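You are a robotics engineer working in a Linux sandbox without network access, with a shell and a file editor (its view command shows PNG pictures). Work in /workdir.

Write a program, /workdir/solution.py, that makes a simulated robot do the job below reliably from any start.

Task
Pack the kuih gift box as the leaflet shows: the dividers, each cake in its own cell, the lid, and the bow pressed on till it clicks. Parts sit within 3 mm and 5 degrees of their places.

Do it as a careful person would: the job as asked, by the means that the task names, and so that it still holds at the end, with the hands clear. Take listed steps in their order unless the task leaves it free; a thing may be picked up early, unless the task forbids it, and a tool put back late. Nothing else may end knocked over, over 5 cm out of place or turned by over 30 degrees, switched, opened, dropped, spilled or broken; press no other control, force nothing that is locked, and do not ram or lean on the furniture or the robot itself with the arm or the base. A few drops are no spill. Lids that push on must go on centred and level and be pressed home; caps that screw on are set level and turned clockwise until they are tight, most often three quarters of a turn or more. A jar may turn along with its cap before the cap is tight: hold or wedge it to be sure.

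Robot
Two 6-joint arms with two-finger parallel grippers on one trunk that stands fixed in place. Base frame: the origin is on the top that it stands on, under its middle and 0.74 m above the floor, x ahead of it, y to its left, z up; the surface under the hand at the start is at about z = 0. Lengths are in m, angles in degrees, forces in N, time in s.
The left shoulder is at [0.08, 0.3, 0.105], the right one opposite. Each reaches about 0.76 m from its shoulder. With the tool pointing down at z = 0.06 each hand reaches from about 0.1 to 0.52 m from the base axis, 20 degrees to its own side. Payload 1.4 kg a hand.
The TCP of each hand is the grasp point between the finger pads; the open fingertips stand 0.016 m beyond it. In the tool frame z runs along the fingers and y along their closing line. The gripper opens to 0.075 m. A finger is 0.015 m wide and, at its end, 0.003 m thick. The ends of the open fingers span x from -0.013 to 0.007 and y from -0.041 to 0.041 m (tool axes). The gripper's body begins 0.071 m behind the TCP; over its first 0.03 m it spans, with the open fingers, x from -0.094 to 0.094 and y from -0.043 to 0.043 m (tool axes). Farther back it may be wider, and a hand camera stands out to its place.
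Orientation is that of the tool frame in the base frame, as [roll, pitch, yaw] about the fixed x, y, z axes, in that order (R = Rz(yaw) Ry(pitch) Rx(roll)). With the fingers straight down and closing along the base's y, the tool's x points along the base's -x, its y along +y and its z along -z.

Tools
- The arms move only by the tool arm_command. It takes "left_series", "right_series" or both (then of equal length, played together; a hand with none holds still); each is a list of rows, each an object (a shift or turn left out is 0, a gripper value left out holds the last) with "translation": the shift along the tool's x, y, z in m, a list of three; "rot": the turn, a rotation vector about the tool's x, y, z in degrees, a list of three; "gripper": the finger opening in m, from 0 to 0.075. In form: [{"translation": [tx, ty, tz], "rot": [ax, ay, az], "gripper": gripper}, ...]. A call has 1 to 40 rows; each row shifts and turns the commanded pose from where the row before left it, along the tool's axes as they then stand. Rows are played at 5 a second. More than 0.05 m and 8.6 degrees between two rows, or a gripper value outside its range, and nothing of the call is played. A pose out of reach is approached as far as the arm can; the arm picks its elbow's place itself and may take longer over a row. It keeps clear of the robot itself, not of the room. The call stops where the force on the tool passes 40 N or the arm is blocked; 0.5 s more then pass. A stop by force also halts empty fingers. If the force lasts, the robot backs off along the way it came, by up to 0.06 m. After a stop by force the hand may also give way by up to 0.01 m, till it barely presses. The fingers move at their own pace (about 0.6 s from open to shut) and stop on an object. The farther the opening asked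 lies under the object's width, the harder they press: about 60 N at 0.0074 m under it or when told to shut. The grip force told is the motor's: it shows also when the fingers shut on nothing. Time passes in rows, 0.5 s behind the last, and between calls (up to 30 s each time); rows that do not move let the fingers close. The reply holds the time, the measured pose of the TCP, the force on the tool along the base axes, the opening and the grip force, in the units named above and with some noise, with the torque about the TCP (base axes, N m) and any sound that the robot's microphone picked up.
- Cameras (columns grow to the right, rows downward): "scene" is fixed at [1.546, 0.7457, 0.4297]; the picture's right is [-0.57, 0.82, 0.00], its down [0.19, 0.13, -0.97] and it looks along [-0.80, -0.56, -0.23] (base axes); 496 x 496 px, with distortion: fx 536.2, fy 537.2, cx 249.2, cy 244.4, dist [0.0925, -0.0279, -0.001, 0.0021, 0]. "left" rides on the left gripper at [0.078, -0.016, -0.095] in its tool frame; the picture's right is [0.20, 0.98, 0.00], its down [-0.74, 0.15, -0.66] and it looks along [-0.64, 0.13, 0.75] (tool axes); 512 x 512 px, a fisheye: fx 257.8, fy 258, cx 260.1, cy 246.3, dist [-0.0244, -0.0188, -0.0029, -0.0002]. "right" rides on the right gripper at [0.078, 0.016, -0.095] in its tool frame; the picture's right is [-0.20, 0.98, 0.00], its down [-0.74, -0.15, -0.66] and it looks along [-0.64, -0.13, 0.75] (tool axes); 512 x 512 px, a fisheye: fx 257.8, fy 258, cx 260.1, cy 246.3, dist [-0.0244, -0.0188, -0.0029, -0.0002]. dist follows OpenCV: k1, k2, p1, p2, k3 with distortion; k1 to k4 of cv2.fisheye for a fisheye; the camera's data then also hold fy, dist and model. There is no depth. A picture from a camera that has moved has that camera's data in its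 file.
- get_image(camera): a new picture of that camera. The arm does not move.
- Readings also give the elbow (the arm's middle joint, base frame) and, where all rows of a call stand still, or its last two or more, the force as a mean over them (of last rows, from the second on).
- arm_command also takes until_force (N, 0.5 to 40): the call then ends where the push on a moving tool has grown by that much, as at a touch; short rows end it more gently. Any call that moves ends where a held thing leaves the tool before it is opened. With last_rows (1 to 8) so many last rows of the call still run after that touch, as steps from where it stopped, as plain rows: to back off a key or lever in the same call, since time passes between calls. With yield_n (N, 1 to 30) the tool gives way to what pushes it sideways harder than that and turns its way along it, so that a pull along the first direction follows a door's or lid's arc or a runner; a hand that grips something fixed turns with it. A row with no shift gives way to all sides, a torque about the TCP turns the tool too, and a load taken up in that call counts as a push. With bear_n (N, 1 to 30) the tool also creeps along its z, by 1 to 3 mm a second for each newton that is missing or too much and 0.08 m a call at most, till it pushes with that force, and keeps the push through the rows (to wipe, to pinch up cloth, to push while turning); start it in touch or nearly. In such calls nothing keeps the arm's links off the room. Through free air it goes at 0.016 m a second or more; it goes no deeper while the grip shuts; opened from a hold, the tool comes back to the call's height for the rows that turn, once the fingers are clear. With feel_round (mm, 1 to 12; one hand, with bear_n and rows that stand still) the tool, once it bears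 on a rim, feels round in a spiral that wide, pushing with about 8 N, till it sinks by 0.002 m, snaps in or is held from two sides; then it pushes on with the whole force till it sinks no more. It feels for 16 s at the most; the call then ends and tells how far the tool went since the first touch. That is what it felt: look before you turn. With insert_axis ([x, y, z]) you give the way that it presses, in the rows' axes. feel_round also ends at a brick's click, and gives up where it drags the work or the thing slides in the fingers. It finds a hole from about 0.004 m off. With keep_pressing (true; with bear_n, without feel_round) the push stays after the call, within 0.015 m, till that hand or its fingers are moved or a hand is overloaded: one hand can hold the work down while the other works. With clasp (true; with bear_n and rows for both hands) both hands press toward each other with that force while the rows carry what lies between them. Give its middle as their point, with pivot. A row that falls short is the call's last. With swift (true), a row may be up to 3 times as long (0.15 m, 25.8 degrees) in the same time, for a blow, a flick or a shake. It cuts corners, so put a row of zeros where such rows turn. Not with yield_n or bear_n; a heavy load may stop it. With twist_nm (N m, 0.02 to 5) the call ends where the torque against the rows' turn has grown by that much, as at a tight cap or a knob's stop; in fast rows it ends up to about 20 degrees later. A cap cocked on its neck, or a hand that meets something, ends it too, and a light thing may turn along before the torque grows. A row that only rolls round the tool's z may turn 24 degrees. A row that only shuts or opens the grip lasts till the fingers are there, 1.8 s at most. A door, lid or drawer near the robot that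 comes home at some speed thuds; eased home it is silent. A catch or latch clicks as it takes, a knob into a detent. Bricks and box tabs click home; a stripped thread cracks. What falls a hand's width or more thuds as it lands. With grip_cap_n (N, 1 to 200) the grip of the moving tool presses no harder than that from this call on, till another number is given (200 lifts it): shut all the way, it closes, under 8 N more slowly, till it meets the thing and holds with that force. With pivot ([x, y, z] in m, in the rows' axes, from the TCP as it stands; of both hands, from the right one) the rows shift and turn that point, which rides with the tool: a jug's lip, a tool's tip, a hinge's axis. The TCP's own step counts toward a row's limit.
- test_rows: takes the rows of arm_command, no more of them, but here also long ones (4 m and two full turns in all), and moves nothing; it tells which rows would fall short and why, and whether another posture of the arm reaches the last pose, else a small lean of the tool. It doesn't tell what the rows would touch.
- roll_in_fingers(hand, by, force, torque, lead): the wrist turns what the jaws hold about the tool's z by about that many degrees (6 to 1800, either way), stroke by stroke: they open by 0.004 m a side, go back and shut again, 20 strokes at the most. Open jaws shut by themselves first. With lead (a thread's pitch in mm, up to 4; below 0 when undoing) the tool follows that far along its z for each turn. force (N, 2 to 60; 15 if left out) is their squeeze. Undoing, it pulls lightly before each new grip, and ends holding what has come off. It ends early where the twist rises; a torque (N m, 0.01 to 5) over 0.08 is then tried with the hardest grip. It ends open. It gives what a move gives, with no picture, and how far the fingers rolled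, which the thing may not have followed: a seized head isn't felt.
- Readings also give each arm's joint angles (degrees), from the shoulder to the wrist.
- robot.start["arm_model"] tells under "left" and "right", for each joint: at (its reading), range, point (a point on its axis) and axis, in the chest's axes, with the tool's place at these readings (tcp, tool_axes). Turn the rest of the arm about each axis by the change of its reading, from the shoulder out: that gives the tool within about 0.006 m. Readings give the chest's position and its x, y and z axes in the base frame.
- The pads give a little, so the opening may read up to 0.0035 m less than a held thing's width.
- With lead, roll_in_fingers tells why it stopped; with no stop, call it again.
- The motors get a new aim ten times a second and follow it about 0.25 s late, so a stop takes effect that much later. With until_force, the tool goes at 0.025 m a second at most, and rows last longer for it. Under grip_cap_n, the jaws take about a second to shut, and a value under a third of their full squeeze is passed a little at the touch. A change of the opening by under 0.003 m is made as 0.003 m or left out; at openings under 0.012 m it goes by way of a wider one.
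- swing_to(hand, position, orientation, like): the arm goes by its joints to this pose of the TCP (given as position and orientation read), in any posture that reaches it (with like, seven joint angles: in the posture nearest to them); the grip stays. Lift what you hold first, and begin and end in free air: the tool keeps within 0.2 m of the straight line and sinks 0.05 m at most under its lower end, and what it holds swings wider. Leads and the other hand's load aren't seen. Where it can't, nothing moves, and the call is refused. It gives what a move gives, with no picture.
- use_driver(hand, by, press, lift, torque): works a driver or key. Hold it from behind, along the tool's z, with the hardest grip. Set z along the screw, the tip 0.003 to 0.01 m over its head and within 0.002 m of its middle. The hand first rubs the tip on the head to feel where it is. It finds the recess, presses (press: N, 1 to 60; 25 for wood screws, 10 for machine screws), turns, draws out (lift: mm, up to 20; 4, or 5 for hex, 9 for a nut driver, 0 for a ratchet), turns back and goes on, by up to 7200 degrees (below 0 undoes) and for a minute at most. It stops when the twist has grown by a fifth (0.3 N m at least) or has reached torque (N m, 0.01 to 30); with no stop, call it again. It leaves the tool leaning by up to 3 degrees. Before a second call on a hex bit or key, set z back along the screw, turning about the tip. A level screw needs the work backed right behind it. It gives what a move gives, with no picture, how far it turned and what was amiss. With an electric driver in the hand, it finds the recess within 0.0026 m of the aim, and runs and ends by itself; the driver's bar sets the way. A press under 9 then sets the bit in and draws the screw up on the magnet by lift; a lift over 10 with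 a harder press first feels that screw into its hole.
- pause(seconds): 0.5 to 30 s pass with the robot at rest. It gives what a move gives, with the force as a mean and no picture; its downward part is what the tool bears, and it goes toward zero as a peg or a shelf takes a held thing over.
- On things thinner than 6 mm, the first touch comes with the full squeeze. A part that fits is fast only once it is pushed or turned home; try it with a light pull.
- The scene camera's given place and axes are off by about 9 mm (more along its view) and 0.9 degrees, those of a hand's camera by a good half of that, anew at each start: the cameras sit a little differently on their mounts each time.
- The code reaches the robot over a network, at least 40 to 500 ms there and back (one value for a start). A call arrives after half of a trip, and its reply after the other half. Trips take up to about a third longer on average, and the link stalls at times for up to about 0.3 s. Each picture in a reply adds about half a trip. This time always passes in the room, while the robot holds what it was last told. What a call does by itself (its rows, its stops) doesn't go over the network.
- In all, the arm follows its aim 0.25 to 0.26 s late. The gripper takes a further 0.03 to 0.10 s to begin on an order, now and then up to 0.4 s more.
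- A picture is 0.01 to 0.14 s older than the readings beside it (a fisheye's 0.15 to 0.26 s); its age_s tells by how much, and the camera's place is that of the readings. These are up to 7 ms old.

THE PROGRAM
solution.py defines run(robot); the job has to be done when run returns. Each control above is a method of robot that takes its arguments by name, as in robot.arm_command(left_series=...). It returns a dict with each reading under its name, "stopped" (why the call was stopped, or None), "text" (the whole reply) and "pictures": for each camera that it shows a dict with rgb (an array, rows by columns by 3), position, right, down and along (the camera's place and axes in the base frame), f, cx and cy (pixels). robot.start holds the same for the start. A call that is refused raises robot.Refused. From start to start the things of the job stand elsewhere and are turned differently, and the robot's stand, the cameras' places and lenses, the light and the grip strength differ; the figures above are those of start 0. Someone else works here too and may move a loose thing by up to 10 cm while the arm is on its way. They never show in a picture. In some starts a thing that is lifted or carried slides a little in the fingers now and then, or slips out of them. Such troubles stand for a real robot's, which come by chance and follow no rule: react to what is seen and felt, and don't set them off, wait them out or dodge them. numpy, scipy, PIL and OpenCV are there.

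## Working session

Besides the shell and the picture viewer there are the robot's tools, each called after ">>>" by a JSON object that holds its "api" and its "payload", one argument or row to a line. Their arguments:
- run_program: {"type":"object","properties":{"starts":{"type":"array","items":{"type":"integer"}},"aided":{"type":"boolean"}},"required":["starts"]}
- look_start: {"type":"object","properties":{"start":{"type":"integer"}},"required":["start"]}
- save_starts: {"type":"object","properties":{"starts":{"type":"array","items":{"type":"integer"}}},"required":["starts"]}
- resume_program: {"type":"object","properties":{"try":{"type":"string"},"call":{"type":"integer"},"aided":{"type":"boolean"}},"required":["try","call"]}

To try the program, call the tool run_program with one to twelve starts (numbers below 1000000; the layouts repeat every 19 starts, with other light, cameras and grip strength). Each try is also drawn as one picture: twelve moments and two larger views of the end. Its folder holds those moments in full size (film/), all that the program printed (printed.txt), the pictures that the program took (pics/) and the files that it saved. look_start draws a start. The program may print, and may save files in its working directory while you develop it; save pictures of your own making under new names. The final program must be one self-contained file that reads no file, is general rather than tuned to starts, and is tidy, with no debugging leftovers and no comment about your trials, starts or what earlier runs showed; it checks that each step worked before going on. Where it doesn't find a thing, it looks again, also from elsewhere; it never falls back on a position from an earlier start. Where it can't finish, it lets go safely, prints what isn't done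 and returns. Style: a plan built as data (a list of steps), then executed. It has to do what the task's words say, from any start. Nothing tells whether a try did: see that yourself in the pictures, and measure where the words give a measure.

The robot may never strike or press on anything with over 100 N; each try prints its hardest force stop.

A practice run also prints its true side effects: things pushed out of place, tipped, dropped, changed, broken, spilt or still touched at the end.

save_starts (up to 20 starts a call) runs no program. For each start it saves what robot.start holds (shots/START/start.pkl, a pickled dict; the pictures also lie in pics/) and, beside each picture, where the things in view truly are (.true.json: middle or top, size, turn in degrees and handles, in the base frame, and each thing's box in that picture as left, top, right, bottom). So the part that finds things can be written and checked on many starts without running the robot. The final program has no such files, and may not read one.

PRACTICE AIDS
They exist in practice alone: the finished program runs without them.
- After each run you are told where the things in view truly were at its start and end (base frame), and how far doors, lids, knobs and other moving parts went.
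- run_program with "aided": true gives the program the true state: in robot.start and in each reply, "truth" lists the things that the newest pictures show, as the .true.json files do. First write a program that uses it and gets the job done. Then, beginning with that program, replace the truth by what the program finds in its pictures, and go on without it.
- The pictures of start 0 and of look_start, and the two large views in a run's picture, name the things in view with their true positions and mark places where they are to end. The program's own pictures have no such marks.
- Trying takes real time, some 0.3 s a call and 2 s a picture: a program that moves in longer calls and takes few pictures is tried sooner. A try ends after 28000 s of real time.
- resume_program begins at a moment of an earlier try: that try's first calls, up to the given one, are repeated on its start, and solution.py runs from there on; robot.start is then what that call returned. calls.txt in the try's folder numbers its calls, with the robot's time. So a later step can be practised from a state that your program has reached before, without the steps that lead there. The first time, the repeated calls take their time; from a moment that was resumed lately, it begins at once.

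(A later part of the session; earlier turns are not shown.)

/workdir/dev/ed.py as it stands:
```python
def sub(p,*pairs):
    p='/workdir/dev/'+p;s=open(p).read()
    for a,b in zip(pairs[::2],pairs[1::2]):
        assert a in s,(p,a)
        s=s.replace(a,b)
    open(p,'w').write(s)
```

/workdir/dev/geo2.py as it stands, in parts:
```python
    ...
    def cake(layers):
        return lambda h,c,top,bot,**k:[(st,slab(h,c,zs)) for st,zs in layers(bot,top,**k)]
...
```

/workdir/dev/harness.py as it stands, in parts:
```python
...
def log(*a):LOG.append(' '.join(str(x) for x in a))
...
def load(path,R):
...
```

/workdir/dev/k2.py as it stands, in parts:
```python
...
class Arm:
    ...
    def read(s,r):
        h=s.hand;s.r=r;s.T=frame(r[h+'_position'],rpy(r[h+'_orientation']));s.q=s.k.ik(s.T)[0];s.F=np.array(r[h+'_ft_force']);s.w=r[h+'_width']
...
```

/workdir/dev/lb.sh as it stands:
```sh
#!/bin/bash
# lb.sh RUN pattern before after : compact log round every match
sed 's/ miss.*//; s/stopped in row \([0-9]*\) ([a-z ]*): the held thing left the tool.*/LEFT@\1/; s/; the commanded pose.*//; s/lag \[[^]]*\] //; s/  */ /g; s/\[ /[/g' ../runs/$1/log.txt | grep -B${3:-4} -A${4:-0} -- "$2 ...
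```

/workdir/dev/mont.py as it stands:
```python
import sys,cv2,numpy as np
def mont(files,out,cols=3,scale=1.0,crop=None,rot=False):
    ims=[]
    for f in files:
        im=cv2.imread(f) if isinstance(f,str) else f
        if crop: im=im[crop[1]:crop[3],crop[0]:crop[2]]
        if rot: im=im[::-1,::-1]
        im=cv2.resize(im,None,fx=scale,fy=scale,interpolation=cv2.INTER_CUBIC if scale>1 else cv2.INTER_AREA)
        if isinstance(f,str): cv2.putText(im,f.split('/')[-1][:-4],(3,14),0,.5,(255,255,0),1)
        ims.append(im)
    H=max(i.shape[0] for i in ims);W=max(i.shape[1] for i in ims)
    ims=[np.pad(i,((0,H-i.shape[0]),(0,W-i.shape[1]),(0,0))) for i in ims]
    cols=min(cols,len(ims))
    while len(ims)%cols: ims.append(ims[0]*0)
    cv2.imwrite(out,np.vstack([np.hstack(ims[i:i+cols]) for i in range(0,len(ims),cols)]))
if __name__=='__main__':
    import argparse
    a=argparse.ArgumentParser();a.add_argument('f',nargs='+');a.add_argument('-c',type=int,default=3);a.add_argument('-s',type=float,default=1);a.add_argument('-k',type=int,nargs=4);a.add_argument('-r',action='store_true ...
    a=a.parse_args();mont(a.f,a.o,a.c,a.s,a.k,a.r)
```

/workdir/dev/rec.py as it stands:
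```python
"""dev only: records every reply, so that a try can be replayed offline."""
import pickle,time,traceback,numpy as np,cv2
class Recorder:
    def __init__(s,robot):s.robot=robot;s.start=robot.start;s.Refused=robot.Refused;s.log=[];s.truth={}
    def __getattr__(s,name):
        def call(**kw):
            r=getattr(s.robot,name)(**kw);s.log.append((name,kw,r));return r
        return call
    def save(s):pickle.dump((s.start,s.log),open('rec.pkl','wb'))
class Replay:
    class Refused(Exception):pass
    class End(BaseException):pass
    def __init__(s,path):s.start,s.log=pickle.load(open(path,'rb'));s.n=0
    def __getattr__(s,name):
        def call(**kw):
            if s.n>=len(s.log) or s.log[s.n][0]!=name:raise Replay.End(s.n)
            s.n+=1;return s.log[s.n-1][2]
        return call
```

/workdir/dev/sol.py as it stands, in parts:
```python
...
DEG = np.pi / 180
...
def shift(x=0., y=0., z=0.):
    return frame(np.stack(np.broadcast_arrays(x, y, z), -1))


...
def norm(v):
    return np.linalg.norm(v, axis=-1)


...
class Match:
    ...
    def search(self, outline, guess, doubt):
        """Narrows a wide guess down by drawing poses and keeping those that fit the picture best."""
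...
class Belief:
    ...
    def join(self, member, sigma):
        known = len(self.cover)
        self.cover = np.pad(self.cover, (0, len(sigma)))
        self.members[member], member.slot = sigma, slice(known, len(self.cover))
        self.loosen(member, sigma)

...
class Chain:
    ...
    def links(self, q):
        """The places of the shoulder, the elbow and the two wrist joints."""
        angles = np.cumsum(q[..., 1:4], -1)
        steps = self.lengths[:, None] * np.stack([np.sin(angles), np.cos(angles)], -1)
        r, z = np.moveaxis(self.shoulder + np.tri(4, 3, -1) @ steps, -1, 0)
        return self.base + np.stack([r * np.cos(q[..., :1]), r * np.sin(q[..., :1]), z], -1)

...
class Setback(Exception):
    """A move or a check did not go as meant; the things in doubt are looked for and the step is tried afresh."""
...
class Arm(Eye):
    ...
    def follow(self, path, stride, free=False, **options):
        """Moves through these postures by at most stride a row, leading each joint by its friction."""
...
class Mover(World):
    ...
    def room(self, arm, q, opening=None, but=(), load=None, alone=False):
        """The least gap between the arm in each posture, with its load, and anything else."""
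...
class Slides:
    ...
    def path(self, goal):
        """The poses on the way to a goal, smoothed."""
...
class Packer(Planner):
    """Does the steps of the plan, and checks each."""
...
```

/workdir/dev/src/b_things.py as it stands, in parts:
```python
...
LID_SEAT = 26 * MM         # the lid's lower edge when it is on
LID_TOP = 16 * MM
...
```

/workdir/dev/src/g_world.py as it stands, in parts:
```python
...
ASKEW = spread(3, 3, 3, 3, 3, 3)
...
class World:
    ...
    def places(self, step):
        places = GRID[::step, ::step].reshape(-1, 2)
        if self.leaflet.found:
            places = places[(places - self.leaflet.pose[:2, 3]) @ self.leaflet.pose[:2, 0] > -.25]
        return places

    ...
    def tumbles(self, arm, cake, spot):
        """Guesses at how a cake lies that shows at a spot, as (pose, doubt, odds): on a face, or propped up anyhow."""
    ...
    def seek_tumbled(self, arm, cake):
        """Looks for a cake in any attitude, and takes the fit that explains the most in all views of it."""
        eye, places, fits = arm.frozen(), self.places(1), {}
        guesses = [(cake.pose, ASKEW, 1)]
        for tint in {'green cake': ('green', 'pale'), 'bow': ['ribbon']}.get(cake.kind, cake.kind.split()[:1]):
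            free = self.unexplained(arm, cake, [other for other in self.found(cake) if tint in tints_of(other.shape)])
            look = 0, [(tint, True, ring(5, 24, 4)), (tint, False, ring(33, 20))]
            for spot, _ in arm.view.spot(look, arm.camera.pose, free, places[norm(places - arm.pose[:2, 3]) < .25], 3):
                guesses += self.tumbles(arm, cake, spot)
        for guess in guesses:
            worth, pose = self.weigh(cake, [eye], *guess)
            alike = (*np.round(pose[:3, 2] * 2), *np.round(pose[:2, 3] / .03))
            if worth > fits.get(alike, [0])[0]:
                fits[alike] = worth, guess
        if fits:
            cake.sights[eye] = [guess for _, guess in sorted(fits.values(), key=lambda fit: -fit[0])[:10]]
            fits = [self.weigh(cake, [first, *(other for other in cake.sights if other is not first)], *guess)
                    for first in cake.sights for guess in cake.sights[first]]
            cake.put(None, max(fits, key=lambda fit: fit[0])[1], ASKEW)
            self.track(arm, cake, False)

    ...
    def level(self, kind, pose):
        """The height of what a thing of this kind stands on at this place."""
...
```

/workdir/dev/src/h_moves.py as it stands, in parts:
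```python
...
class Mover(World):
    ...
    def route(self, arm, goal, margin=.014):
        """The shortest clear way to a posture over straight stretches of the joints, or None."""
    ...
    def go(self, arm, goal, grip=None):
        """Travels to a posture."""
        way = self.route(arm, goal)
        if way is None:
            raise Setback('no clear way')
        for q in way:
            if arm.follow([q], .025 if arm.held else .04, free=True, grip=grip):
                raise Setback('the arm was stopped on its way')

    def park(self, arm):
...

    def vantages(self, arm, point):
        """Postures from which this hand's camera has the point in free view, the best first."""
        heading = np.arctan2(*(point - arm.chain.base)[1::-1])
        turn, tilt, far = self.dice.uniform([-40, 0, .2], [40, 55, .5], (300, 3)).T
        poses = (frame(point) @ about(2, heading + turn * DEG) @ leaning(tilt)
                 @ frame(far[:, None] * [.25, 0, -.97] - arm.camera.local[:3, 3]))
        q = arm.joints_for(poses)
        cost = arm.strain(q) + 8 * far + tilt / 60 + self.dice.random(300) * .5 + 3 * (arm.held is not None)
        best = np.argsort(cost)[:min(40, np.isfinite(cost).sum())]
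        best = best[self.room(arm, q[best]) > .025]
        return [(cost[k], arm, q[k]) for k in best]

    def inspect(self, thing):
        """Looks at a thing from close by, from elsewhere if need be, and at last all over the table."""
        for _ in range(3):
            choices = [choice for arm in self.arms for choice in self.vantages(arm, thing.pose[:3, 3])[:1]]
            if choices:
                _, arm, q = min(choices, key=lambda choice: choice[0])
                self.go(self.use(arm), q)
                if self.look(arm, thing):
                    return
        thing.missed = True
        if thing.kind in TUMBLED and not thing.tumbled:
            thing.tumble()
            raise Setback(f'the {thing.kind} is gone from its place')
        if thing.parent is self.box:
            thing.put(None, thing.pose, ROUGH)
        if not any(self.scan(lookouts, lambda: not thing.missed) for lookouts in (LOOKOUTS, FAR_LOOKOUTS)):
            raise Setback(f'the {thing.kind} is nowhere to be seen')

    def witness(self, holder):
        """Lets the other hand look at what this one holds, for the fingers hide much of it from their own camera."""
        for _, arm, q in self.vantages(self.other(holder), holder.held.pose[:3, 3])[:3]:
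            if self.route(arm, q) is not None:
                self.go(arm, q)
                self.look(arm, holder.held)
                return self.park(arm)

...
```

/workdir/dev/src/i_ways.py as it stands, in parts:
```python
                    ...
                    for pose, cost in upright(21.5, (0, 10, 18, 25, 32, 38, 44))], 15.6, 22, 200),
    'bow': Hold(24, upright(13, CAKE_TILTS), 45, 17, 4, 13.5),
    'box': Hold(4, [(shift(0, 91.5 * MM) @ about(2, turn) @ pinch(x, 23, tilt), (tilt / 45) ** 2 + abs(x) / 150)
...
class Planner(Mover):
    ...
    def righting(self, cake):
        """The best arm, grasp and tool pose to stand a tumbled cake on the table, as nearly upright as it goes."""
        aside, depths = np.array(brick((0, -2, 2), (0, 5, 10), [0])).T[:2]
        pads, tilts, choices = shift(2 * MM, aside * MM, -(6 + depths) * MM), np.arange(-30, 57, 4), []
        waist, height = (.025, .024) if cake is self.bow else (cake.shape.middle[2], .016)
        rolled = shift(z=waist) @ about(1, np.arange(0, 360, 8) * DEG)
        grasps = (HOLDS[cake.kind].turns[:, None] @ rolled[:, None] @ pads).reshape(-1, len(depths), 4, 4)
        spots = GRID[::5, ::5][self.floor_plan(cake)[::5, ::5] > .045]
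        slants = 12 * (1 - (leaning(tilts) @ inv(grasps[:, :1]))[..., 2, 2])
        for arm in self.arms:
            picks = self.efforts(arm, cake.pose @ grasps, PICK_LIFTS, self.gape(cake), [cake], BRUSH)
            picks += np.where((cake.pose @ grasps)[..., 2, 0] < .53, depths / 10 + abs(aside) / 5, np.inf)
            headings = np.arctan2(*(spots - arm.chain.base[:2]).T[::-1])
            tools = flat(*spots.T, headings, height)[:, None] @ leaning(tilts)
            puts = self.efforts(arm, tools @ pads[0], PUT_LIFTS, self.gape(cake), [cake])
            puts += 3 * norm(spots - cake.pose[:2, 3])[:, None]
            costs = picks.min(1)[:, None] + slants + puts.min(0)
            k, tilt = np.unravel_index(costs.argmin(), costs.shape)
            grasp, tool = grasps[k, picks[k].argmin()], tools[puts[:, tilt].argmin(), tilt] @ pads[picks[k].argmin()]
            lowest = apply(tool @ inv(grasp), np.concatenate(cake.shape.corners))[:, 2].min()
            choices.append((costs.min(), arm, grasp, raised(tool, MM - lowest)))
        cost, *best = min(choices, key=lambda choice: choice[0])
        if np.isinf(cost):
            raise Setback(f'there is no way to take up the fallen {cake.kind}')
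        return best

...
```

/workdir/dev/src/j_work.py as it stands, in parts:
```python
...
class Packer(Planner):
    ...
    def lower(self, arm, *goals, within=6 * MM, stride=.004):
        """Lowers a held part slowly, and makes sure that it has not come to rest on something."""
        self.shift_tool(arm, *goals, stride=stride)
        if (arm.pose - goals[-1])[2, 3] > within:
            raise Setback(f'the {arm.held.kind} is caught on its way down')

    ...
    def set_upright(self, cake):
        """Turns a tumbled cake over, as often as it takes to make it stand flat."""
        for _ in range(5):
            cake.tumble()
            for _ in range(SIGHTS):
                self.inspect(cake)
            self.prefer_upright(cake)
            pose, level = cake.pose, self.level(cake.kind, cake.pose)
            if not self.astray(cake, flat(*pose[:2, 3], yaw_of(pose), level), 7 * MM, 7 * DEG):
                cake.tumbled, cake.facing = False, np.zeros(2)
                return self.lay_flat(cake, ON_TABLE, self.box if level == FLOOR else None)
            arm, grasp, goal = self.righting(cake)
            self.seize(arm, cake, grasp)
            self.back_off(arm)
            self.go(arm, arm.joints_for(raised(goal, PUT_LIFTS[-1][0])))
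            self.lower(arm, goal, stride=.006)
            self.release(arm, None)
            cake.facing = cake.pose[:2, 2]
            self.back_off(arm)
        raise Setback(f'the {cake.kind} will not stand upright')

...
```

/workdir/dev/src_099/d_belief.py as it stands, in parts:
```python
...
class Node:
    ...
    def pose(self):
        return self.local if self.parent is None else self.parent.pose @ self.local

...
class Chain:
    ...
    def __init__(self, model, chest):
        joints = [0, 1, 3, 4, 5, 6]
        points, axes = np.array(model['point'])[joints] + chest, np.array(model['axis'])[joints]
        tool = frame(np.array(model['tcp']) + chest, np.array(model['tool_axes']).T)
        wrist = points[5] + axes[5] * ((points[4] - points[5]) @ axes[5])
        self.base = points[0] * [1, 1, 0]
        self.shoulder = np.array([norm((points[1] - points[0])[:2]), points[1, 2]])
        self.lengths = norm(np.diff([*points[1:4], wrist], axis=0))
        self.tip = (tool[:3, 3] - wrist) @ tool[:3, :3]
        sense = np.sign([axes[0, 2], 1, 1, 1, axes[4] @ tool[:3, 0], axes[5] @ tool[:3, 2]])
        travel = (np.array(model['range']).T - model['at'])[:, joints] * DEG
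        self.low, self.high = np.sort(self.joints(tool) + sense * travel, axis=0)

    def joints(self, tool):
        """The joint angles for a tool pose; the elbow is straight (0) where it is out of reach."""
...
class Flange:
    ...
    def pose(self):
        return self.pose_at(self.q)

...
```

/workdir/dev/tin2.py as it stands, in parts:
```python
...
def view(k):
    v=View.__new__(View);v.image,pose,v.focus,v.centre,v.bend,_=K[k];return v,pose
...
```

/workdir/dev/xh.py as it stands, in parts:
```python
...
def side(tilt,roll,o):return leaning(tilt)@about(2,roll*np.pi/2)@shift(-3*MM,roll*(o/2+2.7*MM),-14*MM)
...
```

```bash
cd /workdir/dev; W=170 ./lb.sh 102_start179 "SETBACK the bow is caught" 9 3 | head -28; grep -v "^ " ../runs/102_start177/log.txt | grep -v "^look" | head -24 | cut -c1-160;  grep "^RIGHT\|^DROP\|SETBACK\|^OK" ../runs/102_start172/log.txt | head -24 | cut -c1-130
```

```text
 195 t415 l 6 p [343.9 274.8 69.2] F [0.1 -0.7 2.1] w62.0 g0.1 
look 53 left bow:74,78/234/4015/99 MISSED pc | [356.6 278.4 64.1] t180 y0 m0.80
 197 t418 l 4 p [347. 276. 55.4] F [-1.2 -1.5 2.3] w62.0 g0.0 
 198 t419 l 2 p [347. 276. 55.1] F [-0.4 -0.4 0.4] w51.8 g0.0 
 199 t422 l 5 p [347.2 276. 55.1] F [0.2 -0.7 0. ] w36.0 g3.2 
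 200 t425 l 8 p [345.8 276.3 104.4] F [-0.1 -0.8 -0.4] w35.3 g2.2 
 201 t428 l 12 p [292.3 161.4 133.4] F [-0.3 1.4 -3. ] w35.3 g2.6 
 202 t432 l 15 p [194. 239. 84.5] F [-2.6 0.6 -0.6] w35.3 g2.6 
 203 t435 l 11 p [193.1 237.2 41.3] F [1.4 -0.6 7.2] w35.3 g2.6 
SETBACK the bow is caught on its way down
 204 t436 l 4 p [193.1 237.3 41.3] F [0.7 -0.3 6.1] w35.3 g2.5 
 205 t440 l 11 p [213.3 227.8 88.1] F [-4.2 1. -1.4] w35.3 g2.4 
 206 t443 l 11 p [266. 227. 136.8] F [1.2 -1.6 1.3] w35.3 g2.9 
--
 223 t495 l 4 p [346.7 276.9 55.9] F [-1.1 -0.8 1.8] w62.3 g0.1 
 224 t496 l 3 p [348.2 276.4 55.2] F [-1.6 0.5 1.4] w62.3 g0.1 
 225 t498 l 2 p [347.8 276.3 55.1] F [1.2 -1. 0.6] w52.1 g0.0 
 226 t500 l 5 p [348.2 276.2 55.2] F [0.1 -0. 0.9] w36.0 g2.7 
 227 t502 l 2 p [348. 276.4 55.2] F [-0.4 -0. 0.2] w32.2 g5.7 
 228 t504 l 8 p [347.7 276.6 103.3] F [-0.1 -1.2 -4.5] w32.2 g5.7 
 229 t507 l 11 p [280.8 202.2 157.4] F [-1. 1.1 -2.1] w32.2 g5.4 
 230 t511 l 13 p [194.1 237.9 83.6] F [0.3 -0. -0.3] w32.2 g4.8 
 231 t514 l 11 p [193.4 238.1 41. ] F [0.3 -0.4 6.3] w32.2 g5.5 
SETBACK the bow is caught on its way down
 232 t515 l 4 p [193.4 238.1 41. ] F [1.1 -0.9 6.7] w32.2 g4.6 
 233 t518 l 10 p [212.5 229.3 87.9] F [-2.8 1.6 -1.6] w32.2 g5.7 
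 234 t522 l 14 p [318.8 255.2 148.8] F [2.1 -0.9 0.8] w32.2 g5.6 
--
CK 0 0
STEP lift the hands
CK 1 2
STEP find everything
HAUL 0 lack 165 None
HAUL 1 lack 165 lid right turn 0 tilt 54 at [ 46.3 -78.8] by [-168.   72.]
STAND 2 None 0s
HAUL 0 lack 165 None
STAND 2 None 4s
CK 28 22
STEP press the lid on
WAY lid None
HAUL 0 lack 165 None
HAUL 1 lack 165 lid right turn 0 tilt 54 at [ 46.3 -78.8] by [-168.   72.]
STAND 1 None 0s
HAUL 0 lack 165 None
WAY lid None
STAND 2 None 4s
WAY lid None
SETBACK there is no way to take the lid to its place
WAY lid None
HAUL 0 lack 162 None
HAUL 1 lack 162 lid right turn 0 tilt 54 at [ 46.3 -78.8] by [-168.   72.]
STAND 1 None 0s
DROP [0.454, 0.084, 0.019] tilt 64 z [-0.014, 0.052]
SETBACK forced drop
RIGHT tilt 64 right pick 23 put 46 -> 2 true [0.454, 0.084, 0.019] tilt 64 z [-0.014, 0.052]
SETBACK the hand was stopped
OK [0.293, 0.211, 0.112] tilt 0 z [0.094, 0.131]
SETBACK the hand was stopped
DROP [0.353, 0.171, 0.059] tilt 0 z [0.041, 0.077]
SETBACK forced drop
RIGHT tilt 63 left pick 43 put 18 -> 2 true [0.353, 0.171, 0.059] tilt 0 z [0.041, 0.077]
SETBACK the bow is not seen
RIGHT tilt 55 left pick 28 put 26 -> 2 true [0.353, 0.171, 0.059] tilt 0 z [0.041, 0.077]
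SETBACK the bow is not seen
RIGHT tilt 10 left pick 30 put 22 -> 2 true [0.353, 0.171, 0.059] tilt 0 z [0.041, 0.077]
SETBACK the bow is not where it was
SETBACK the bow is not where it was
SETBACK the bow is not seen
SETBACK the bow is gone from its place
RIGHT tilt 10 left pick 30 put 22 -> 2 true [0.353, 0.171, 0.059] tilt 0 z [0.041, 0.077]
RIGHT tilt 8 left pick 12 put 22 -> 2 true [0.392, 0.113, 0.018] tilt 0 z [0.0, 0.036]
RIGHT tilt 8 left pick 20 put 26 -> 2 true [0.4, 0.11, 0.018] tilt 0 z [0.0, 0.036]
OK [0.294, 0.214, 0.112] tilt 0 z [0.094, 0.13]
DROP [0.449, 0.076, 0.018] tilt 180 z [0.0, 0.036]
SETBACK forced drop
RIGHT tilt 176 left pick 31 put 50 -> 98 true [0.449, 0.076, 0.018] tilt 180 z [0.0, 0.036]
```

```bash
cd /workdir/dev; grep -n "^look\|^RIGHT\|^DROP\|SETBACK\|^OK" ../runs/102_start172/log.txt | sed -n '22,75p' | sed 's/  */ /g' | cut -c1-140
```

```text
83:SETBACK forced drop
86:look 21 left bow:77,90/120/1105/102 | [455.3 96.5 20.8] t59 y-76 m0.85
88:look 22 left bow:79,80/178/2463/113 | [462. 90.8 16.4] t64 y-106 m0.85
91:look 23 left bow:91,89/202/2856/117 | [462.1 90.8 16.1] t64 y-106 m0.91
92:RIGHT tilt 64 right pick 23 put 46 -> 2 true [0.454, 0.084, 0.019] tilt 64 z [-0.014, 0.052]
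96:look 24 right bow:84,91/216/2919/104 | [461.6 90.5 16.3] t64 y-107 m0.86
98:look 25 right bow:68,84/278/4594/90 | [461.6 90.4 16.3] t64 y-107 m0.85
110:look 26 right bow:95,96/186/2314/110 | [458.7 89.5 14. ] t0 y-0 m0.93
112:look 27 right bow:97,98/186/2317/103 | [459.1 89.2 13.8] t1 y-1 m0.94
114:look 28 right bow:95,94/196/2478/109 | [458.7 90. 13.8] t1 y0 m0.93
118:look 29 left bow:92,91/212/3202/117 
120:look 30 left bow:94,94/260/4658/116 
128:SETBACK the hand was stopped
133:look 31 left bow:92,96/158/3492/114 lid:93,94/1433/3920/143 inhand [ 6.3 -0. 28.3 -116.3 -116.3 20.8]
134:OK [0.293, 0.211, 0.112] tilt 0 z [0.094, 0.131]
142:look 32 left bow:56,59/210/3217/106 
144:look 33 left bow:45,50/204/4776/105 
150:SETBACK the hand was stopped
155:DROP [0.353, 0.171, 0.059] tilt 0 z [0.041, 0.077]
156:SETBACK forced drop
159:look 34 left bow:85,80/120/1458/119 | [357.3 178. 51.6] t112 y63 m0.88
161:look 35 left bow:67,62/164/2016/111 | [356.7 178.6 52.6] t4 y1 m0.79
163:look 36 left bow:64,73/188/2800/114 | [369.7 175.4 48.4] t63 y-104 m0.77
164:RIGHT tilt 63 left pick 43 put 18 -> 2 true [0.353, 0.171, 0.059] tilt 0 z [0.041, 0.077]
166:look 37 left bow:50,57/218/3644/105 | [369.8 175.4 48.4] t63 y-104 m0.52
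168:look 38 left bow:37,46/258/5120/89 MISSED bow | [369.8 175.4 48.4] t63 y-104 m0.30
169:SETBACK the bow is not seen
172:look 39 left bow:57,59/216/3089/118 | [358.3 181.1 64.2] t180 y-1 m0.74
174:look 40 left bow:94,83/148/1682/120 | [369.8 172.4 35.5] t25 y-64 m0.92
176:look 41 left bow:90,73/202/3147/119 | [362.1 168.7 47.8] t55 y-165 m0.90
177:RIGHT tilt 55 left pick 28 put 26 -> 2 true [0.353, 0.171, 0.059] tilt 0 z [0.041, 0.077]
179:look 42 left bow:31,27/208/2802/110 MISSED bow | [362.1 168.7 47.8] t55 y-165 m0.34
180:SETBACK the bow is not seen
182:look 43 left bow:85,85/206/2930/120 | [361.7 179.3 46.6] t9 y2 m0.88
184:look 44 left bow:51,45/208/3391/112 | [357.2 183. 68.4] t163 y0 m0.68
186:look 45 left bow:86,84/166/1771/118 | [359.8 179.1 46.6] t10 y1 m0.88
187:RIGHT tilt 10 left pick 30 put 22 -> 2 true [0.353, 0.171, 0.059] tilt 0 z [0.041, 0.077]
189:look 46 left bow:86,96/220/3221/118 | [356.3 175.4 51. ] t3 y1 m0.88
190:SETBACK the bow is not where it was
192:look 47 left bow:91,78/186/2675/119 | [366.4 168.8 43.9] t52 y-142 m0.91
194:look 48 left bow:85,80/188/2549/120 | [360.4 180.9 49.1] t7 y-3 m0.88
196:look 49 left bow:82,85/180/2350/116 | [361.2 179.8 48.9] t7 y-2 m0.86
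199:look 50 left bow:47,44/230/3432/108 MISSED pc 
201:look 51 left bow:27,28/268/5143/108 MISSED pc 
202:SETBACK the bow is not where it was
206:look 52 left bow:2,15/208/3347/12 MISSED bow,pc 
207:SETBACK the bow is not seen
210:look 53 left bow:5,3/192/2890/22 MISSED bow,pc 
212:look 54 left bow:28,37/182/2967/117 MISSED bow,pc 
214:look 55 left bow:31,43/166/2539/119 MISSED bow,pc 
215:SETBACK the bow is gone from its place
217:look 56 left bow:51,49/282/5773/107 MISSED pc | [356.4 184.4 73.9] t161 y-7 m0.68
219:look 57 left bow:76,76/156/1722/121 MISSED pc | [368.6 179.9 38.1] t10 y1 m0.83
221:look 58 left bow:88,80/220/3439/119 MISSED pc | [359.8 179.6 47.8] t10 y3 m0.89
```

```bash
cd /workdir/dev; r=../runs/102_start172; python3 mont.py $r/L025.jpg $r/L033.jpg $r/L035.jpg $r/L036.jpg $r/L041.jpg $r/L045.jpg -c 3 -s .8 -k 200 300 840 940; W=170 ./lb.sh 102_start172 "SETBACK the hand was stopped" 3 0 | head -12; grep -m2 "stopped in row" $r/log.txt | cut -c1-330
```

```text
 115 t255 l 5 p [455.3 93. 28.4] F [-0.2 -0.1 -0.1] w34.7 g2.1 
 116 t257 l 2 p [455.7 93.1 28.8] F [0.6 -0.4 0.1] w32.0 g2.5 LEFT@2
 117 t259 l 8 p [455.7 93.8 53.5] F [0.2 -1.1 -0.1] w31.5 g2.2 LEFT@5
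SETBACK the hand was stopped
--
 134 t290 l 2 p [455.5 89.7 28.4] F [2.2 -1.4 0. ] w52.6 g0.0 
 135 t293 l 5 p [455.7 90. 30.4] F [0.5 -0.1 0.2] w31.1 g11.4 
 136 t294 l 8 p [456. 90.2 30.4] F [-0.3 0.5 -0.6] w29.9 g3.3 LEFT@1
SETBACK the hand was stopped
--
 324 t755 l 24 p [484.2 36.6 103.1] F [2.1 -1.9 0.2] w32.8 g2.8 
 325 t757 l 4 p [484.2 36.7 68.4] F [1.1 -0.8 1.7] w32.8 g2.9 
  66 t125 l 2 p [403.1  78.9  27. ] lag [-1.4  0.5 -2.1] F [-0.5  0.1  0.4] w31.0 g5.9 stopped in row 2 (left hand): the held thing left the tool; the commanded pose is now the measured one stopped in row 2 (left hand): the held thing left the tool; the commanded pose is now the measured one
  94 t194 r 2 p [451.6  90.8  25.9] lag [-0.5  0.3 -0.8] F [-0.1  0.4  0.7] w32.6 g5.0 stopped in row 2 (right hand): the held thing left the tool; the commanded pose is now the measured one stopped in row 2 (right hand): the held thing left the tool; the commanded pose is now the measured one
```

View /workdir/dev/v.png

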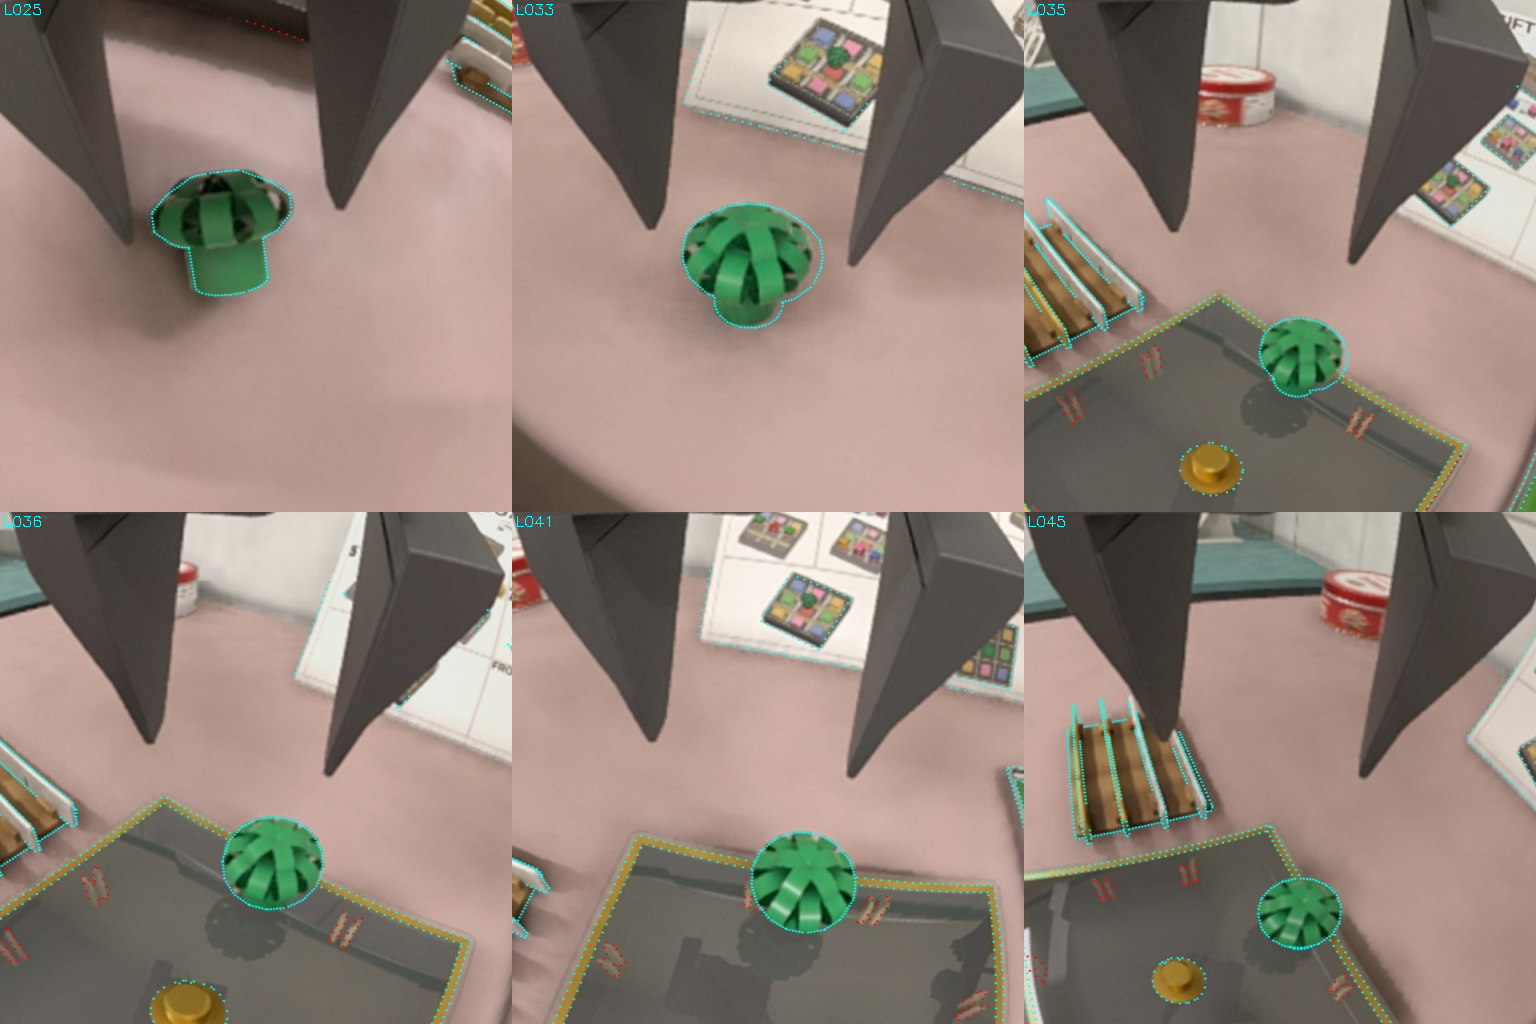

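```bash
cd /workdir/dev; cat > bg.py <<'EOF'
"""bg.py globs: the bow's grips"""
import sys,glob,re,os
for d in sorted(sum([glob.glob('/workdir/runs/'+g) for g in sys.argv[1:]],[])):
    if not os.path.exists(d+'/log.txt'):continue
    L=open(d+'/log.txt').read().split('\n');out=[];last=''
    for i,l in enumerate(L):
        if l.startswith('look'):last=l
        m=re.search(r'w(\d+\.\d) g(\d+\.\d)',l)
        if m and ' bow:' in last and 'inhand' not in last and 50<float(m[1])<54 and float(m[2])<1 and re.search(r' [lr] 2 p',l) and re.search(r' [lr] 5 p',L[i+1]):
            s=[]
            for x in L[i+1:i+5]:
                m=re.search(r'w(\d+\.\d) g(\d+\.\d)',x)
                if not m:break
                s.append('%.0f/%.0f'%(float(m[1]),float(m[2]))+('L' if 'left the tool' in x else ''))
            out.append(' '.join(s))
    b='BROKEN' if 'bow broken' in (open(d+'/printed.txt').read() if os.path.exists(d+'/printed.txt') else '') else ''
    if out:print(d[-12:],b,' | '.join(out[:7]))
EOF
python3 bg.py '099*' '100*' '101*' '102*' | cut -c1-190; grep -rn "bow broken" ../runs/*/printed.txt | head; sed -n '58,70p' ../runs/102_start172/log.txt | sed 's/lag \[[^]]*\] //; s/  */ /g' | cut -c1-140
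```

```text
099_start151  35/3 35/4
099_start152  34/3 34/4
099_start153  35/3 31/6L
099_start154  36/2 36/3 36/3
099_start155  37/4 37/4 | 38/3 38/4 36/3 | 35/2 35/4 35/3
099_start156  35/3 35/3
099_start157  34/9 33/4
099_start158  36/3 36/3
100_start159  34/3 34/4
100_start160  38/12 36/4
100_start161  34/11 33/5 | 36/3 36/4 | 35/3 35/4 | 32/6 32/7 | 32/6 32/6 | 36/3 36/4 | 32/7 32/6
100_start162  36/3 36/3
100_start163  35/3 36/4
100_start164  35/3 35/3
100_start165  35/3 36/3 36/3
100_start166  37/3 37/3
100_start168  36/4 36/3
100_start169  33/4 33/5
100_start170  35/8 34/3
101_start165  36/2 36/3 36/3 | 35/3 35/2 | 35/2 32/5 32/6 | 34/4 34/4 | 33/4 33/4
101_start171  35/3 35/4 | 36/3 36/3 | 37/3 37/3
101_start172  36/2 32/5L 32/5 | 34/4 34/3
101_start173  35/3 35/4
101_start174  36/2 32/5 32/5 | 34/7 33/3 | 35/3 35/3 35/3 | 35/2 33/4 33/4
101_start175  36/3 32/6
101_start176  35/3 35/3 35/3 | 36/11 34/4
102_start161  34/5 33/4 | 35/3 36/3 | 35/3 36/3 | 35/3 36/3 36/4 36/4
102_start172  35/2 31/6L 31/6 | 35/2 33/5L 33/5 33/4 | 35/2 32/2L 32/2L | 31/11 30/3L | 35/8 34/3 34/3 34/4 | 36/2 32/4 32/5 32/5 | 33/10 32/5 32/5 32/5
102_start173  36/3 36/3 | 36/3 36/3 36/3 | 35/3 35/3 | 36/2 36/3 36/3 | 36/3 36/3 | 36/2 36/3 36/2 | 36/2 36/4 36/4
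102_start178  36/11 33/5 | 36/3 36/3 | 36/2 36/4 36/3 | 36/4 36/3 36/3 36/4 | 37/3 37/3 37/3 37/3 | 36/4 35/3 35/3 35/3
102_start179  36/3 32/4 32/5 | 34/4 34/3 34/4 34/4 | 34/5 34/4 | 35/2 32/5 32/5 | 36/2 32/6 32/6 | 36/12 33/4 | 36/3 35/2 35/3 35/3
 50 t98 l 3 p [290.3 223.9 60.3] F [-3.2 1.3 11. ] w14.9 g53.9 
 51 t99 l 4 p [290.2 223.8 60.7] F [-1.2 1.1 0.5] w14.9 g53.4 
 52 t101 l 2 p [291. 223.2 60.7] F [-0.3 0.4 1.2] w28.1 g0.1 
 53 t103 l 8 p [292.9 222.5 113.6] F [-0.8 0. -2. ] w28.1 g0.0 miss [ 2. -0.4 2.7] 0.7
look 17 left lid:90,96/1645/4152/138 
SITS lid True [0.3 0.1 0. ] 0.1 0.0
CK b0 54
WAY bow left 0.5 tilt 20 at [ 3.9 -0. 28.5]
 55 t107 r 7 p [ 234.3 -380.2 321.7] F [-0.4 -1.2 -1.6] w74.9 g0.0 miss [-0.7 -0.4 1.7] 0.2
 56 t109 l 9 p [398.1 84.4 85.1] F [-4.3 3.2 -1.7] w61.9 g0.0 miss [ 1.5 -1.1 2.8] 0.6
look 18 left bow:93,94/172/3196/119 
 58 t113 l 7 p [405.6 77.5 46.3] F [ 0.1 -0.1 0.3] w61.9 g0.1 miss [ 3.1 -1.6 3.4] 0.7
look 19 left bow:92,90/262/4770/117 
```

```bash
cd /workdir/dev; cat > /tmp/q.py <<'EOF'
import sys;sys.path.insert(0,'/workdir/dev')
from harness import *
import glob,re
R=Replay('/workdir/runs/100_start166/rec.pkl');W=Packer(R)
for a in W.arms:print(a.chain.base,a.chain.low/DEG,a.chain.high/DEG)
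H=[]
for d in sorted(glob.glob('/workdir/runs/099*')+glob.glob('/workdir/runs/100*')+glob.glob('/workdir/runs/09[0-5]*')):
    try:s,log=pickle.load(open(d+'/rec.pkl','rb'))
    except Exception:continue
    h=np.array([[-r['left_joint angles'][0],r['right_joint angles'][0]] for n,k,r in log if isinstance(r,dict) and 'left_joint angles' in r and 'right_joint angles' in r])
    if len(h):H.append(np.r_[h.max(0),h.min(0)])
H=np.array(H);print(np.sort(H[:,:2].ravel())[-25:],np.sort(H[:,2:].ravel())[:8])
EOF
python3 /tmp/q.py; grep -l "out of reach" ../runs/{08,09,10}*/log.txt | wc -l;  grep -c "leant" ../runs/{08,09,10}*/log.txt | grep -v ":0"
```

```text
[0.1 0.3 0. ] [-173.   -88.   -11.7  -74.3  -88.  -118. ] [148.  118.  161.3 101.7  88.  118. ]
[ 0.1 -0.3  0. ] [-148.   -88.   -11.7  -74.2  -88.  -118. ] [173.  118.  161.3 101.8  88.  118. ]
[65.  65.1 65.1 65.1 65.2 65.2 65.2 65.3 65.5 65.6 65.7 66.1 66.6 68.6 69.7 69.7 70.1 71.6 72.  72.6 72.8 74.6 76.6 80.7 83.3] [-84.3 -74.8 -74.6 -74.1 -73.8 -73.7 -73.5 -73.2]
3
../runs/102_start161/log.txt:22
```

```bash
cd /workdir/dev; cat > /tmp/q.py <<'EOF'
import sys;sys.path.insert(0,'/workdir/dev')
from harness import *
R=Replay('/workdir/runs/102_start161/rec.pkl');W=load('/workdir/runs/102_start161/ck_end.pkl',R);a=W.arms[1]
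print(a.q/DEG,a.chain.links(a.q)*1e3,W.room(a,a.q)*1e3,np.array(a.shunned[:2])/DEG,W.room(a,np.array(a.shunned[:2]))*1e3)
print(R.log[163][2]['text'][-700:])
EOF
python3 /tmp/q.py; python3 mont.py ../runs/102_start161/film/*11*.png -c 1 -s 1.5 2>/dev/null || ls ../runs/102_start161/film
```

```text
[123.8  -7.1  94.2  97.2  11.1 -51.1] [[  48.8 -283.3  105. ]
 [  67.  -310.5  366.9]
 [ -73.3 -101.2  379.7]
 [ -70.2 -105.8  306. ]] 23.13667164299859 [[ 101.7   -8.2  121.1   95.9   27.3 -112.6]
 [ 123.9  -29.7   71.7   92.3   -0.2    0.2]] [14.6 24.2]
, 89.7, 0.0]
left_elbow: [-0.0248, 0.2272, 0.334]
right_position: [0.006, -0.1008, 0.1516]
right_orientation: [-176.8, -11.3, -3.5]
right_ft_force: [-3.1, -2.9, 3.0]
right_torque: [-0.03, -0.04, -0.03]
right_width: 0.0615
right_grip_force: 0.0
right_joint angles: [123.8, -7.1, 0.0, 108.0, 83.4, 100.9, -52.6]
right_elbow: [0.0671, -0.3101, 0.367]
right hand out of reach, approached as far as the arm can: row 7 (row 7: the arm would meet the robot's body; short by 0.021 m and 6.0 degrees)
right joints allow a turn about the tool's z of: [0.0, -60.0]
the right forearm leant on something, up to 7 N
chest position: [-0.0, 0.0, 0.105]
chest axes: [[1.0, 0.0, 0.0], [0.0, 1.0, 0.0], [0.0, 0.0, 1.0]]
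```

View /workdir/dev/v.png

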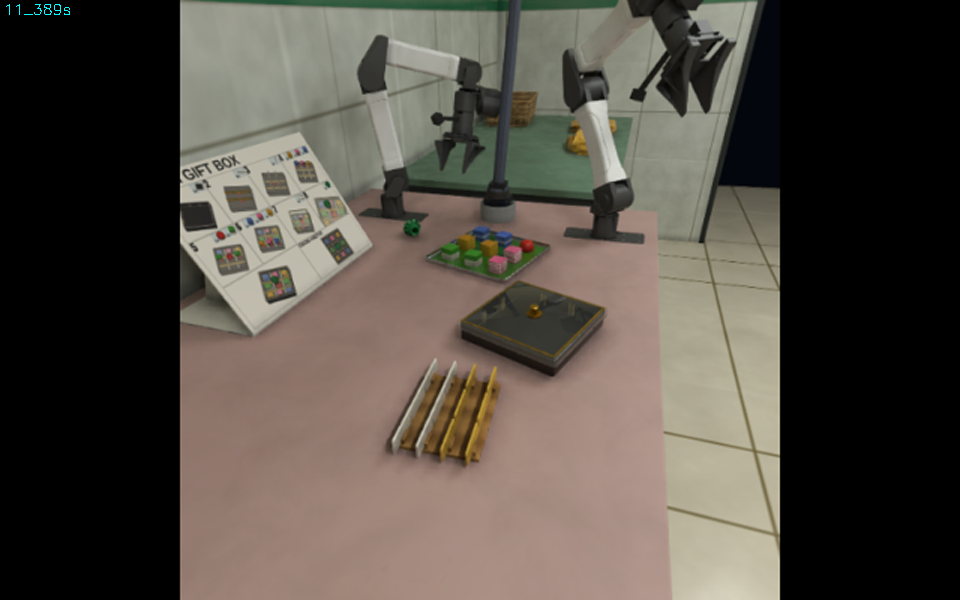

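```bash
cd /workdir/dev; cat > p_.py <<'EOF'
from ed import sub
sub('src/d_belief.py','''        self.low, self.high = np.sort(self.joints(tool) + sense * travel, axis=0)
''','''        self.low, self.high = np.sort(self.joints(tool) + sense * travel, axis=0)
        self.low[0], self.high[0] = -98 * DEG, 98 * DEG     # farther round, the wrist can get caught behind the trunk
''')
sub('src/h_moves.py','''        """Travels to a posture."""
        way = self.route(arm, goal)
        if way is None:
            raise Setback('no clear way')
        for q in way:
            if arm.follow([q], .025 if arm.held else .04, free=True, grip=grip):
                raise Setback('the arm was stopped on its way')
''','''        """Travels to a posture; where the arm is barred from it, it draws back a little."""
        way = self.route(arm, goal)
        if way is None:
            raise Setback('no clear way')
        for q in way:
            start = arm.q
            stopped = arm.follow([q], .025 if arm.held else .04, free=True, grip=grip)
            if stopped and 'left the tool' not in stopped:
                arm.follow([(start + arm.q) / 2], .02, free=True)
            if stopped:
                raise Setback('the arm was stopped on its way')
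''',
'''    def vantages(self, arm, point):
        """Postures from which this hand's camera has the point in free view, the best first."""
        heading =''','''    def vantages(self, arm, thing):
        """Postures from which this hand's camera has a thing in free view, the best first.

        From above, the bow is round however it lies; it shows its stem only from the side.
        """
        point, steep = thing.pose[:3, 3], -3 if thing is self.bow and thing.tumbled else 1
        heading =''',
"8 * far + tilt / 60 +","8 * far + steep * tilt / 60 +",
"self.vantages(arm, thing.pose[:3, 3])[:1]","self.vantages(arm, thing)[:1]",
"holder.held.pose[:3, 3])[:3]","holder.held)[:3]")
sub('src/b_things.py',"ATTITUDES_PLACEHOLDER" ,"") if False else None
sub('src/i_ways.py',"45, 17, 4, 13.5)","45, 17, 4, 10.7)",
"        waist, height = (.025, .024) if cake is self.bow else (cake.shape.middle[2], .016)\n",
"        waist, height, backward = (.025, .024, .72) if cake is self.bow else (cake.shape.middle[2], .016, .53)\n",
"[..., 2, 0] < .53,","[..., 2, 0] < backward,",
"puts += 3 * norm(spots - cake.pose[:2, 3])[:, None]","puts += 3 * norm(spots - self.box.pose[:2, 3])[:, None]")
sub('src/j_work.py',"self.lower(arm, goal, stride=.006)","self.lower(arm, goal, within=12 * MM, stride=.006)")
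sub('src/g_world.py','''            for spot, _ in arm.view.spot(look, arm.camera.pose, free, places[norm(places - arm.pose[:2, 3]) < .25], 3):
                guesses += self.tumbles(arm, cake, spot)
''','''            for level in (0, LID_SEAT + LID_TOP)[:1 + (cake is self.bow)]:
                for spot, _ in arm.view.spot(look, shift(z=-level) @ arm.camera.pose, free, places, 3):
                    if abs(self.level(cake.kind, spot) - level) < .01:
                        guesses += self.tumbles(arm, cake, spot)
''','''        guesses = [(cake.pose, ASKEW, 1)]
''','''        places, guesses = places[norm(places - arm.pose[:2, 3]) < .25], [(cake.pose, ASKEW, 1)]
''')
EOF
python3 p_.py; python3 build.py; cat fall6.py | head -50; grep -n "stopped" ../runs/102_start172/log.txt | head -2 | cut -c1-250
```

```text
"""fall6.py part/parts [filter]: the tumbled estimate on recorded episodes, against the truth."""
from harness import *
CFG.update(out='/tmp/rp',draw=False)
part,parts=map(int,sys.argv[1].split('/'))
cases=[l.split() for l in open(os.environ.get('CASES','cases6.txt'))]
runs=sorted({c[0] for c in cases});R=None
KIND=dict(yc='yellow',gc='green',pc='pink',bc='blue',rc='red')
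def feed(W,side,reply):
    for a in W.arms:
        if a.side+'_position' in reply:a.moved(a.chain.joints(a.told(reply)));a.opening=reply[a.side+'_width']
    arm=W.arms[side=='right'];R.get_image=lambda camera:reply
    if side+'_position' not in reply:
        p=reply['pictures'][side];cam=frame(p['position'],np.array([p['right'],p['down'],p['along']]).T);arm.moved(arm.chain.joints(cam@inv(arm.camera.first[1])))
    return arm
for run in runs[part::parts]:
    if len(sys.argv)>2 and not any(f in run for f in sys.argv[2:]):continue
    R=None;R=Replay('/workdir/runs/'+run+'/rec.pkl')
    calls_=[(kw['camera'],r) for n,kw,r in R.log if n=='get_image']
    good=[c for i,c in enumerate(calls_) if c[0]!='scene' and not(i+1<len(calls_) and calls_[i+1][0]=='scene' and i+2<len(calls_))]
    for _,k,short,looks in [c for c in cases if c[0]==run]:
        looks=list(map(int,looks.split(',')));W=load('/workdir/runs/%s/ck_%s.pkl'%(run,k),R);t0=time.time()
        try:
            side,reply=good[looks[0]-1];arm=feed(W,side,reply)
            aim=apply(arm.camera.pose,[(0,0,.2)])[0]
            truths=[x for x in reply['truth'] if x['name'].startswith(KIND[short]) and 'cake' in x['name']]
            mine=[t for t in W.things if t.kind==KIND[short]+' cake']
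            tr=min(truths,key=lambda x:norm(np.cross(x['centre']-arm.camera.pose[:3,3],unit(arm.camera.pose[:3,3]-apply(arm.pose,[arm.camera.local[:3,3]+[-.25*-1,0,.97]*np.array(-1*-1)*[-1,1,1]])[0]))))
            rest=[x for x in truths if x is not tr]
            cake=max(mine,key=lambda t:min([norm(t.pose[:2,3]-x['centre'][:2]) for x in rest]+[9])) if rest else next((t for t in mine if t.parent is None),mine[0])
            cake.tumble();cake.put(None,shift(.015,.015,.03)@flat(*tr['centre'][:2],0),ROUGH)
            for n in looks:
                arm=feed(W,*good[n-1]);r=W.look(arm,cake)
            W.prefer_upright(cake);T=cake.pose@shift(z=.014);t=np.arccos(min(T[2,2],1))/DEG
            tt=tr['tilt'];tt=min(tt,180-tt) if short=='pc' else tt
            more=''
            if 0:
                level=W.level(cake.kind,T);shape=(TOPS if level==FLOOR and cake.kind in TOPS else SHAPES)[cake.kind];best=None
                for yaw in (0,30,60):
                    W.probe.put(None,flat(*T[:2,3],yaw*DEG,level),ROUGH*[.5,.5,1,1,1,1]);ms=[]
                    for eye in cake.sights:
                        m=W.judge(eye,W.probe,shape,W.found(cake),SNUG);ms.append(m)
                        if m.merit>.7:eye.accept(W.probe,m)
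                    if ms and (best is None or sum(m.fit for m in ms)>sum(m.fit for m in best)):best=ms
                more='%s '%('box' if level==FLOOR else 'tray' if level else 'table')+' '.join('%d,%d,%d'%(m.share*100,m.crisp*100,m.agrees*100) for m in best or [])
            print(run[1:3],run[-3:],short,looks[0],'true %.0f'%tt,'got %.0f'%t,'off %.0f'%(1e3*norm(T[:2,3]-tr['centre'][:2])),'BAD' if abs(t-tt)>7+.2*tt else '',more,flush=True)
        except Exception as e:print(run,looks,repr(e)[:100],flush=True)
77:  66 t125 l 2 p [403.1  78.9  27. ] lag [-1.4  0.5 -2.1] F [-0.5  0.1  0.4] w31.0 g5.9 stopped in row 2 (left hand): the held thing left the tool; the commanded pose is now the measured one stopped in row 2 (left hand): the held thing left the too
103:  94 t194 r 2 p [451.6  90.8  25.9] lag [-0.5  0.3 -0.8] F [-0.1  0.4  0.7] w32.6 g5.0 stopped in row 2 (right hand): the held thing left the tool; the commanded pose is now the measured one stopped in row 2 (right hand): the held thing left the 
```

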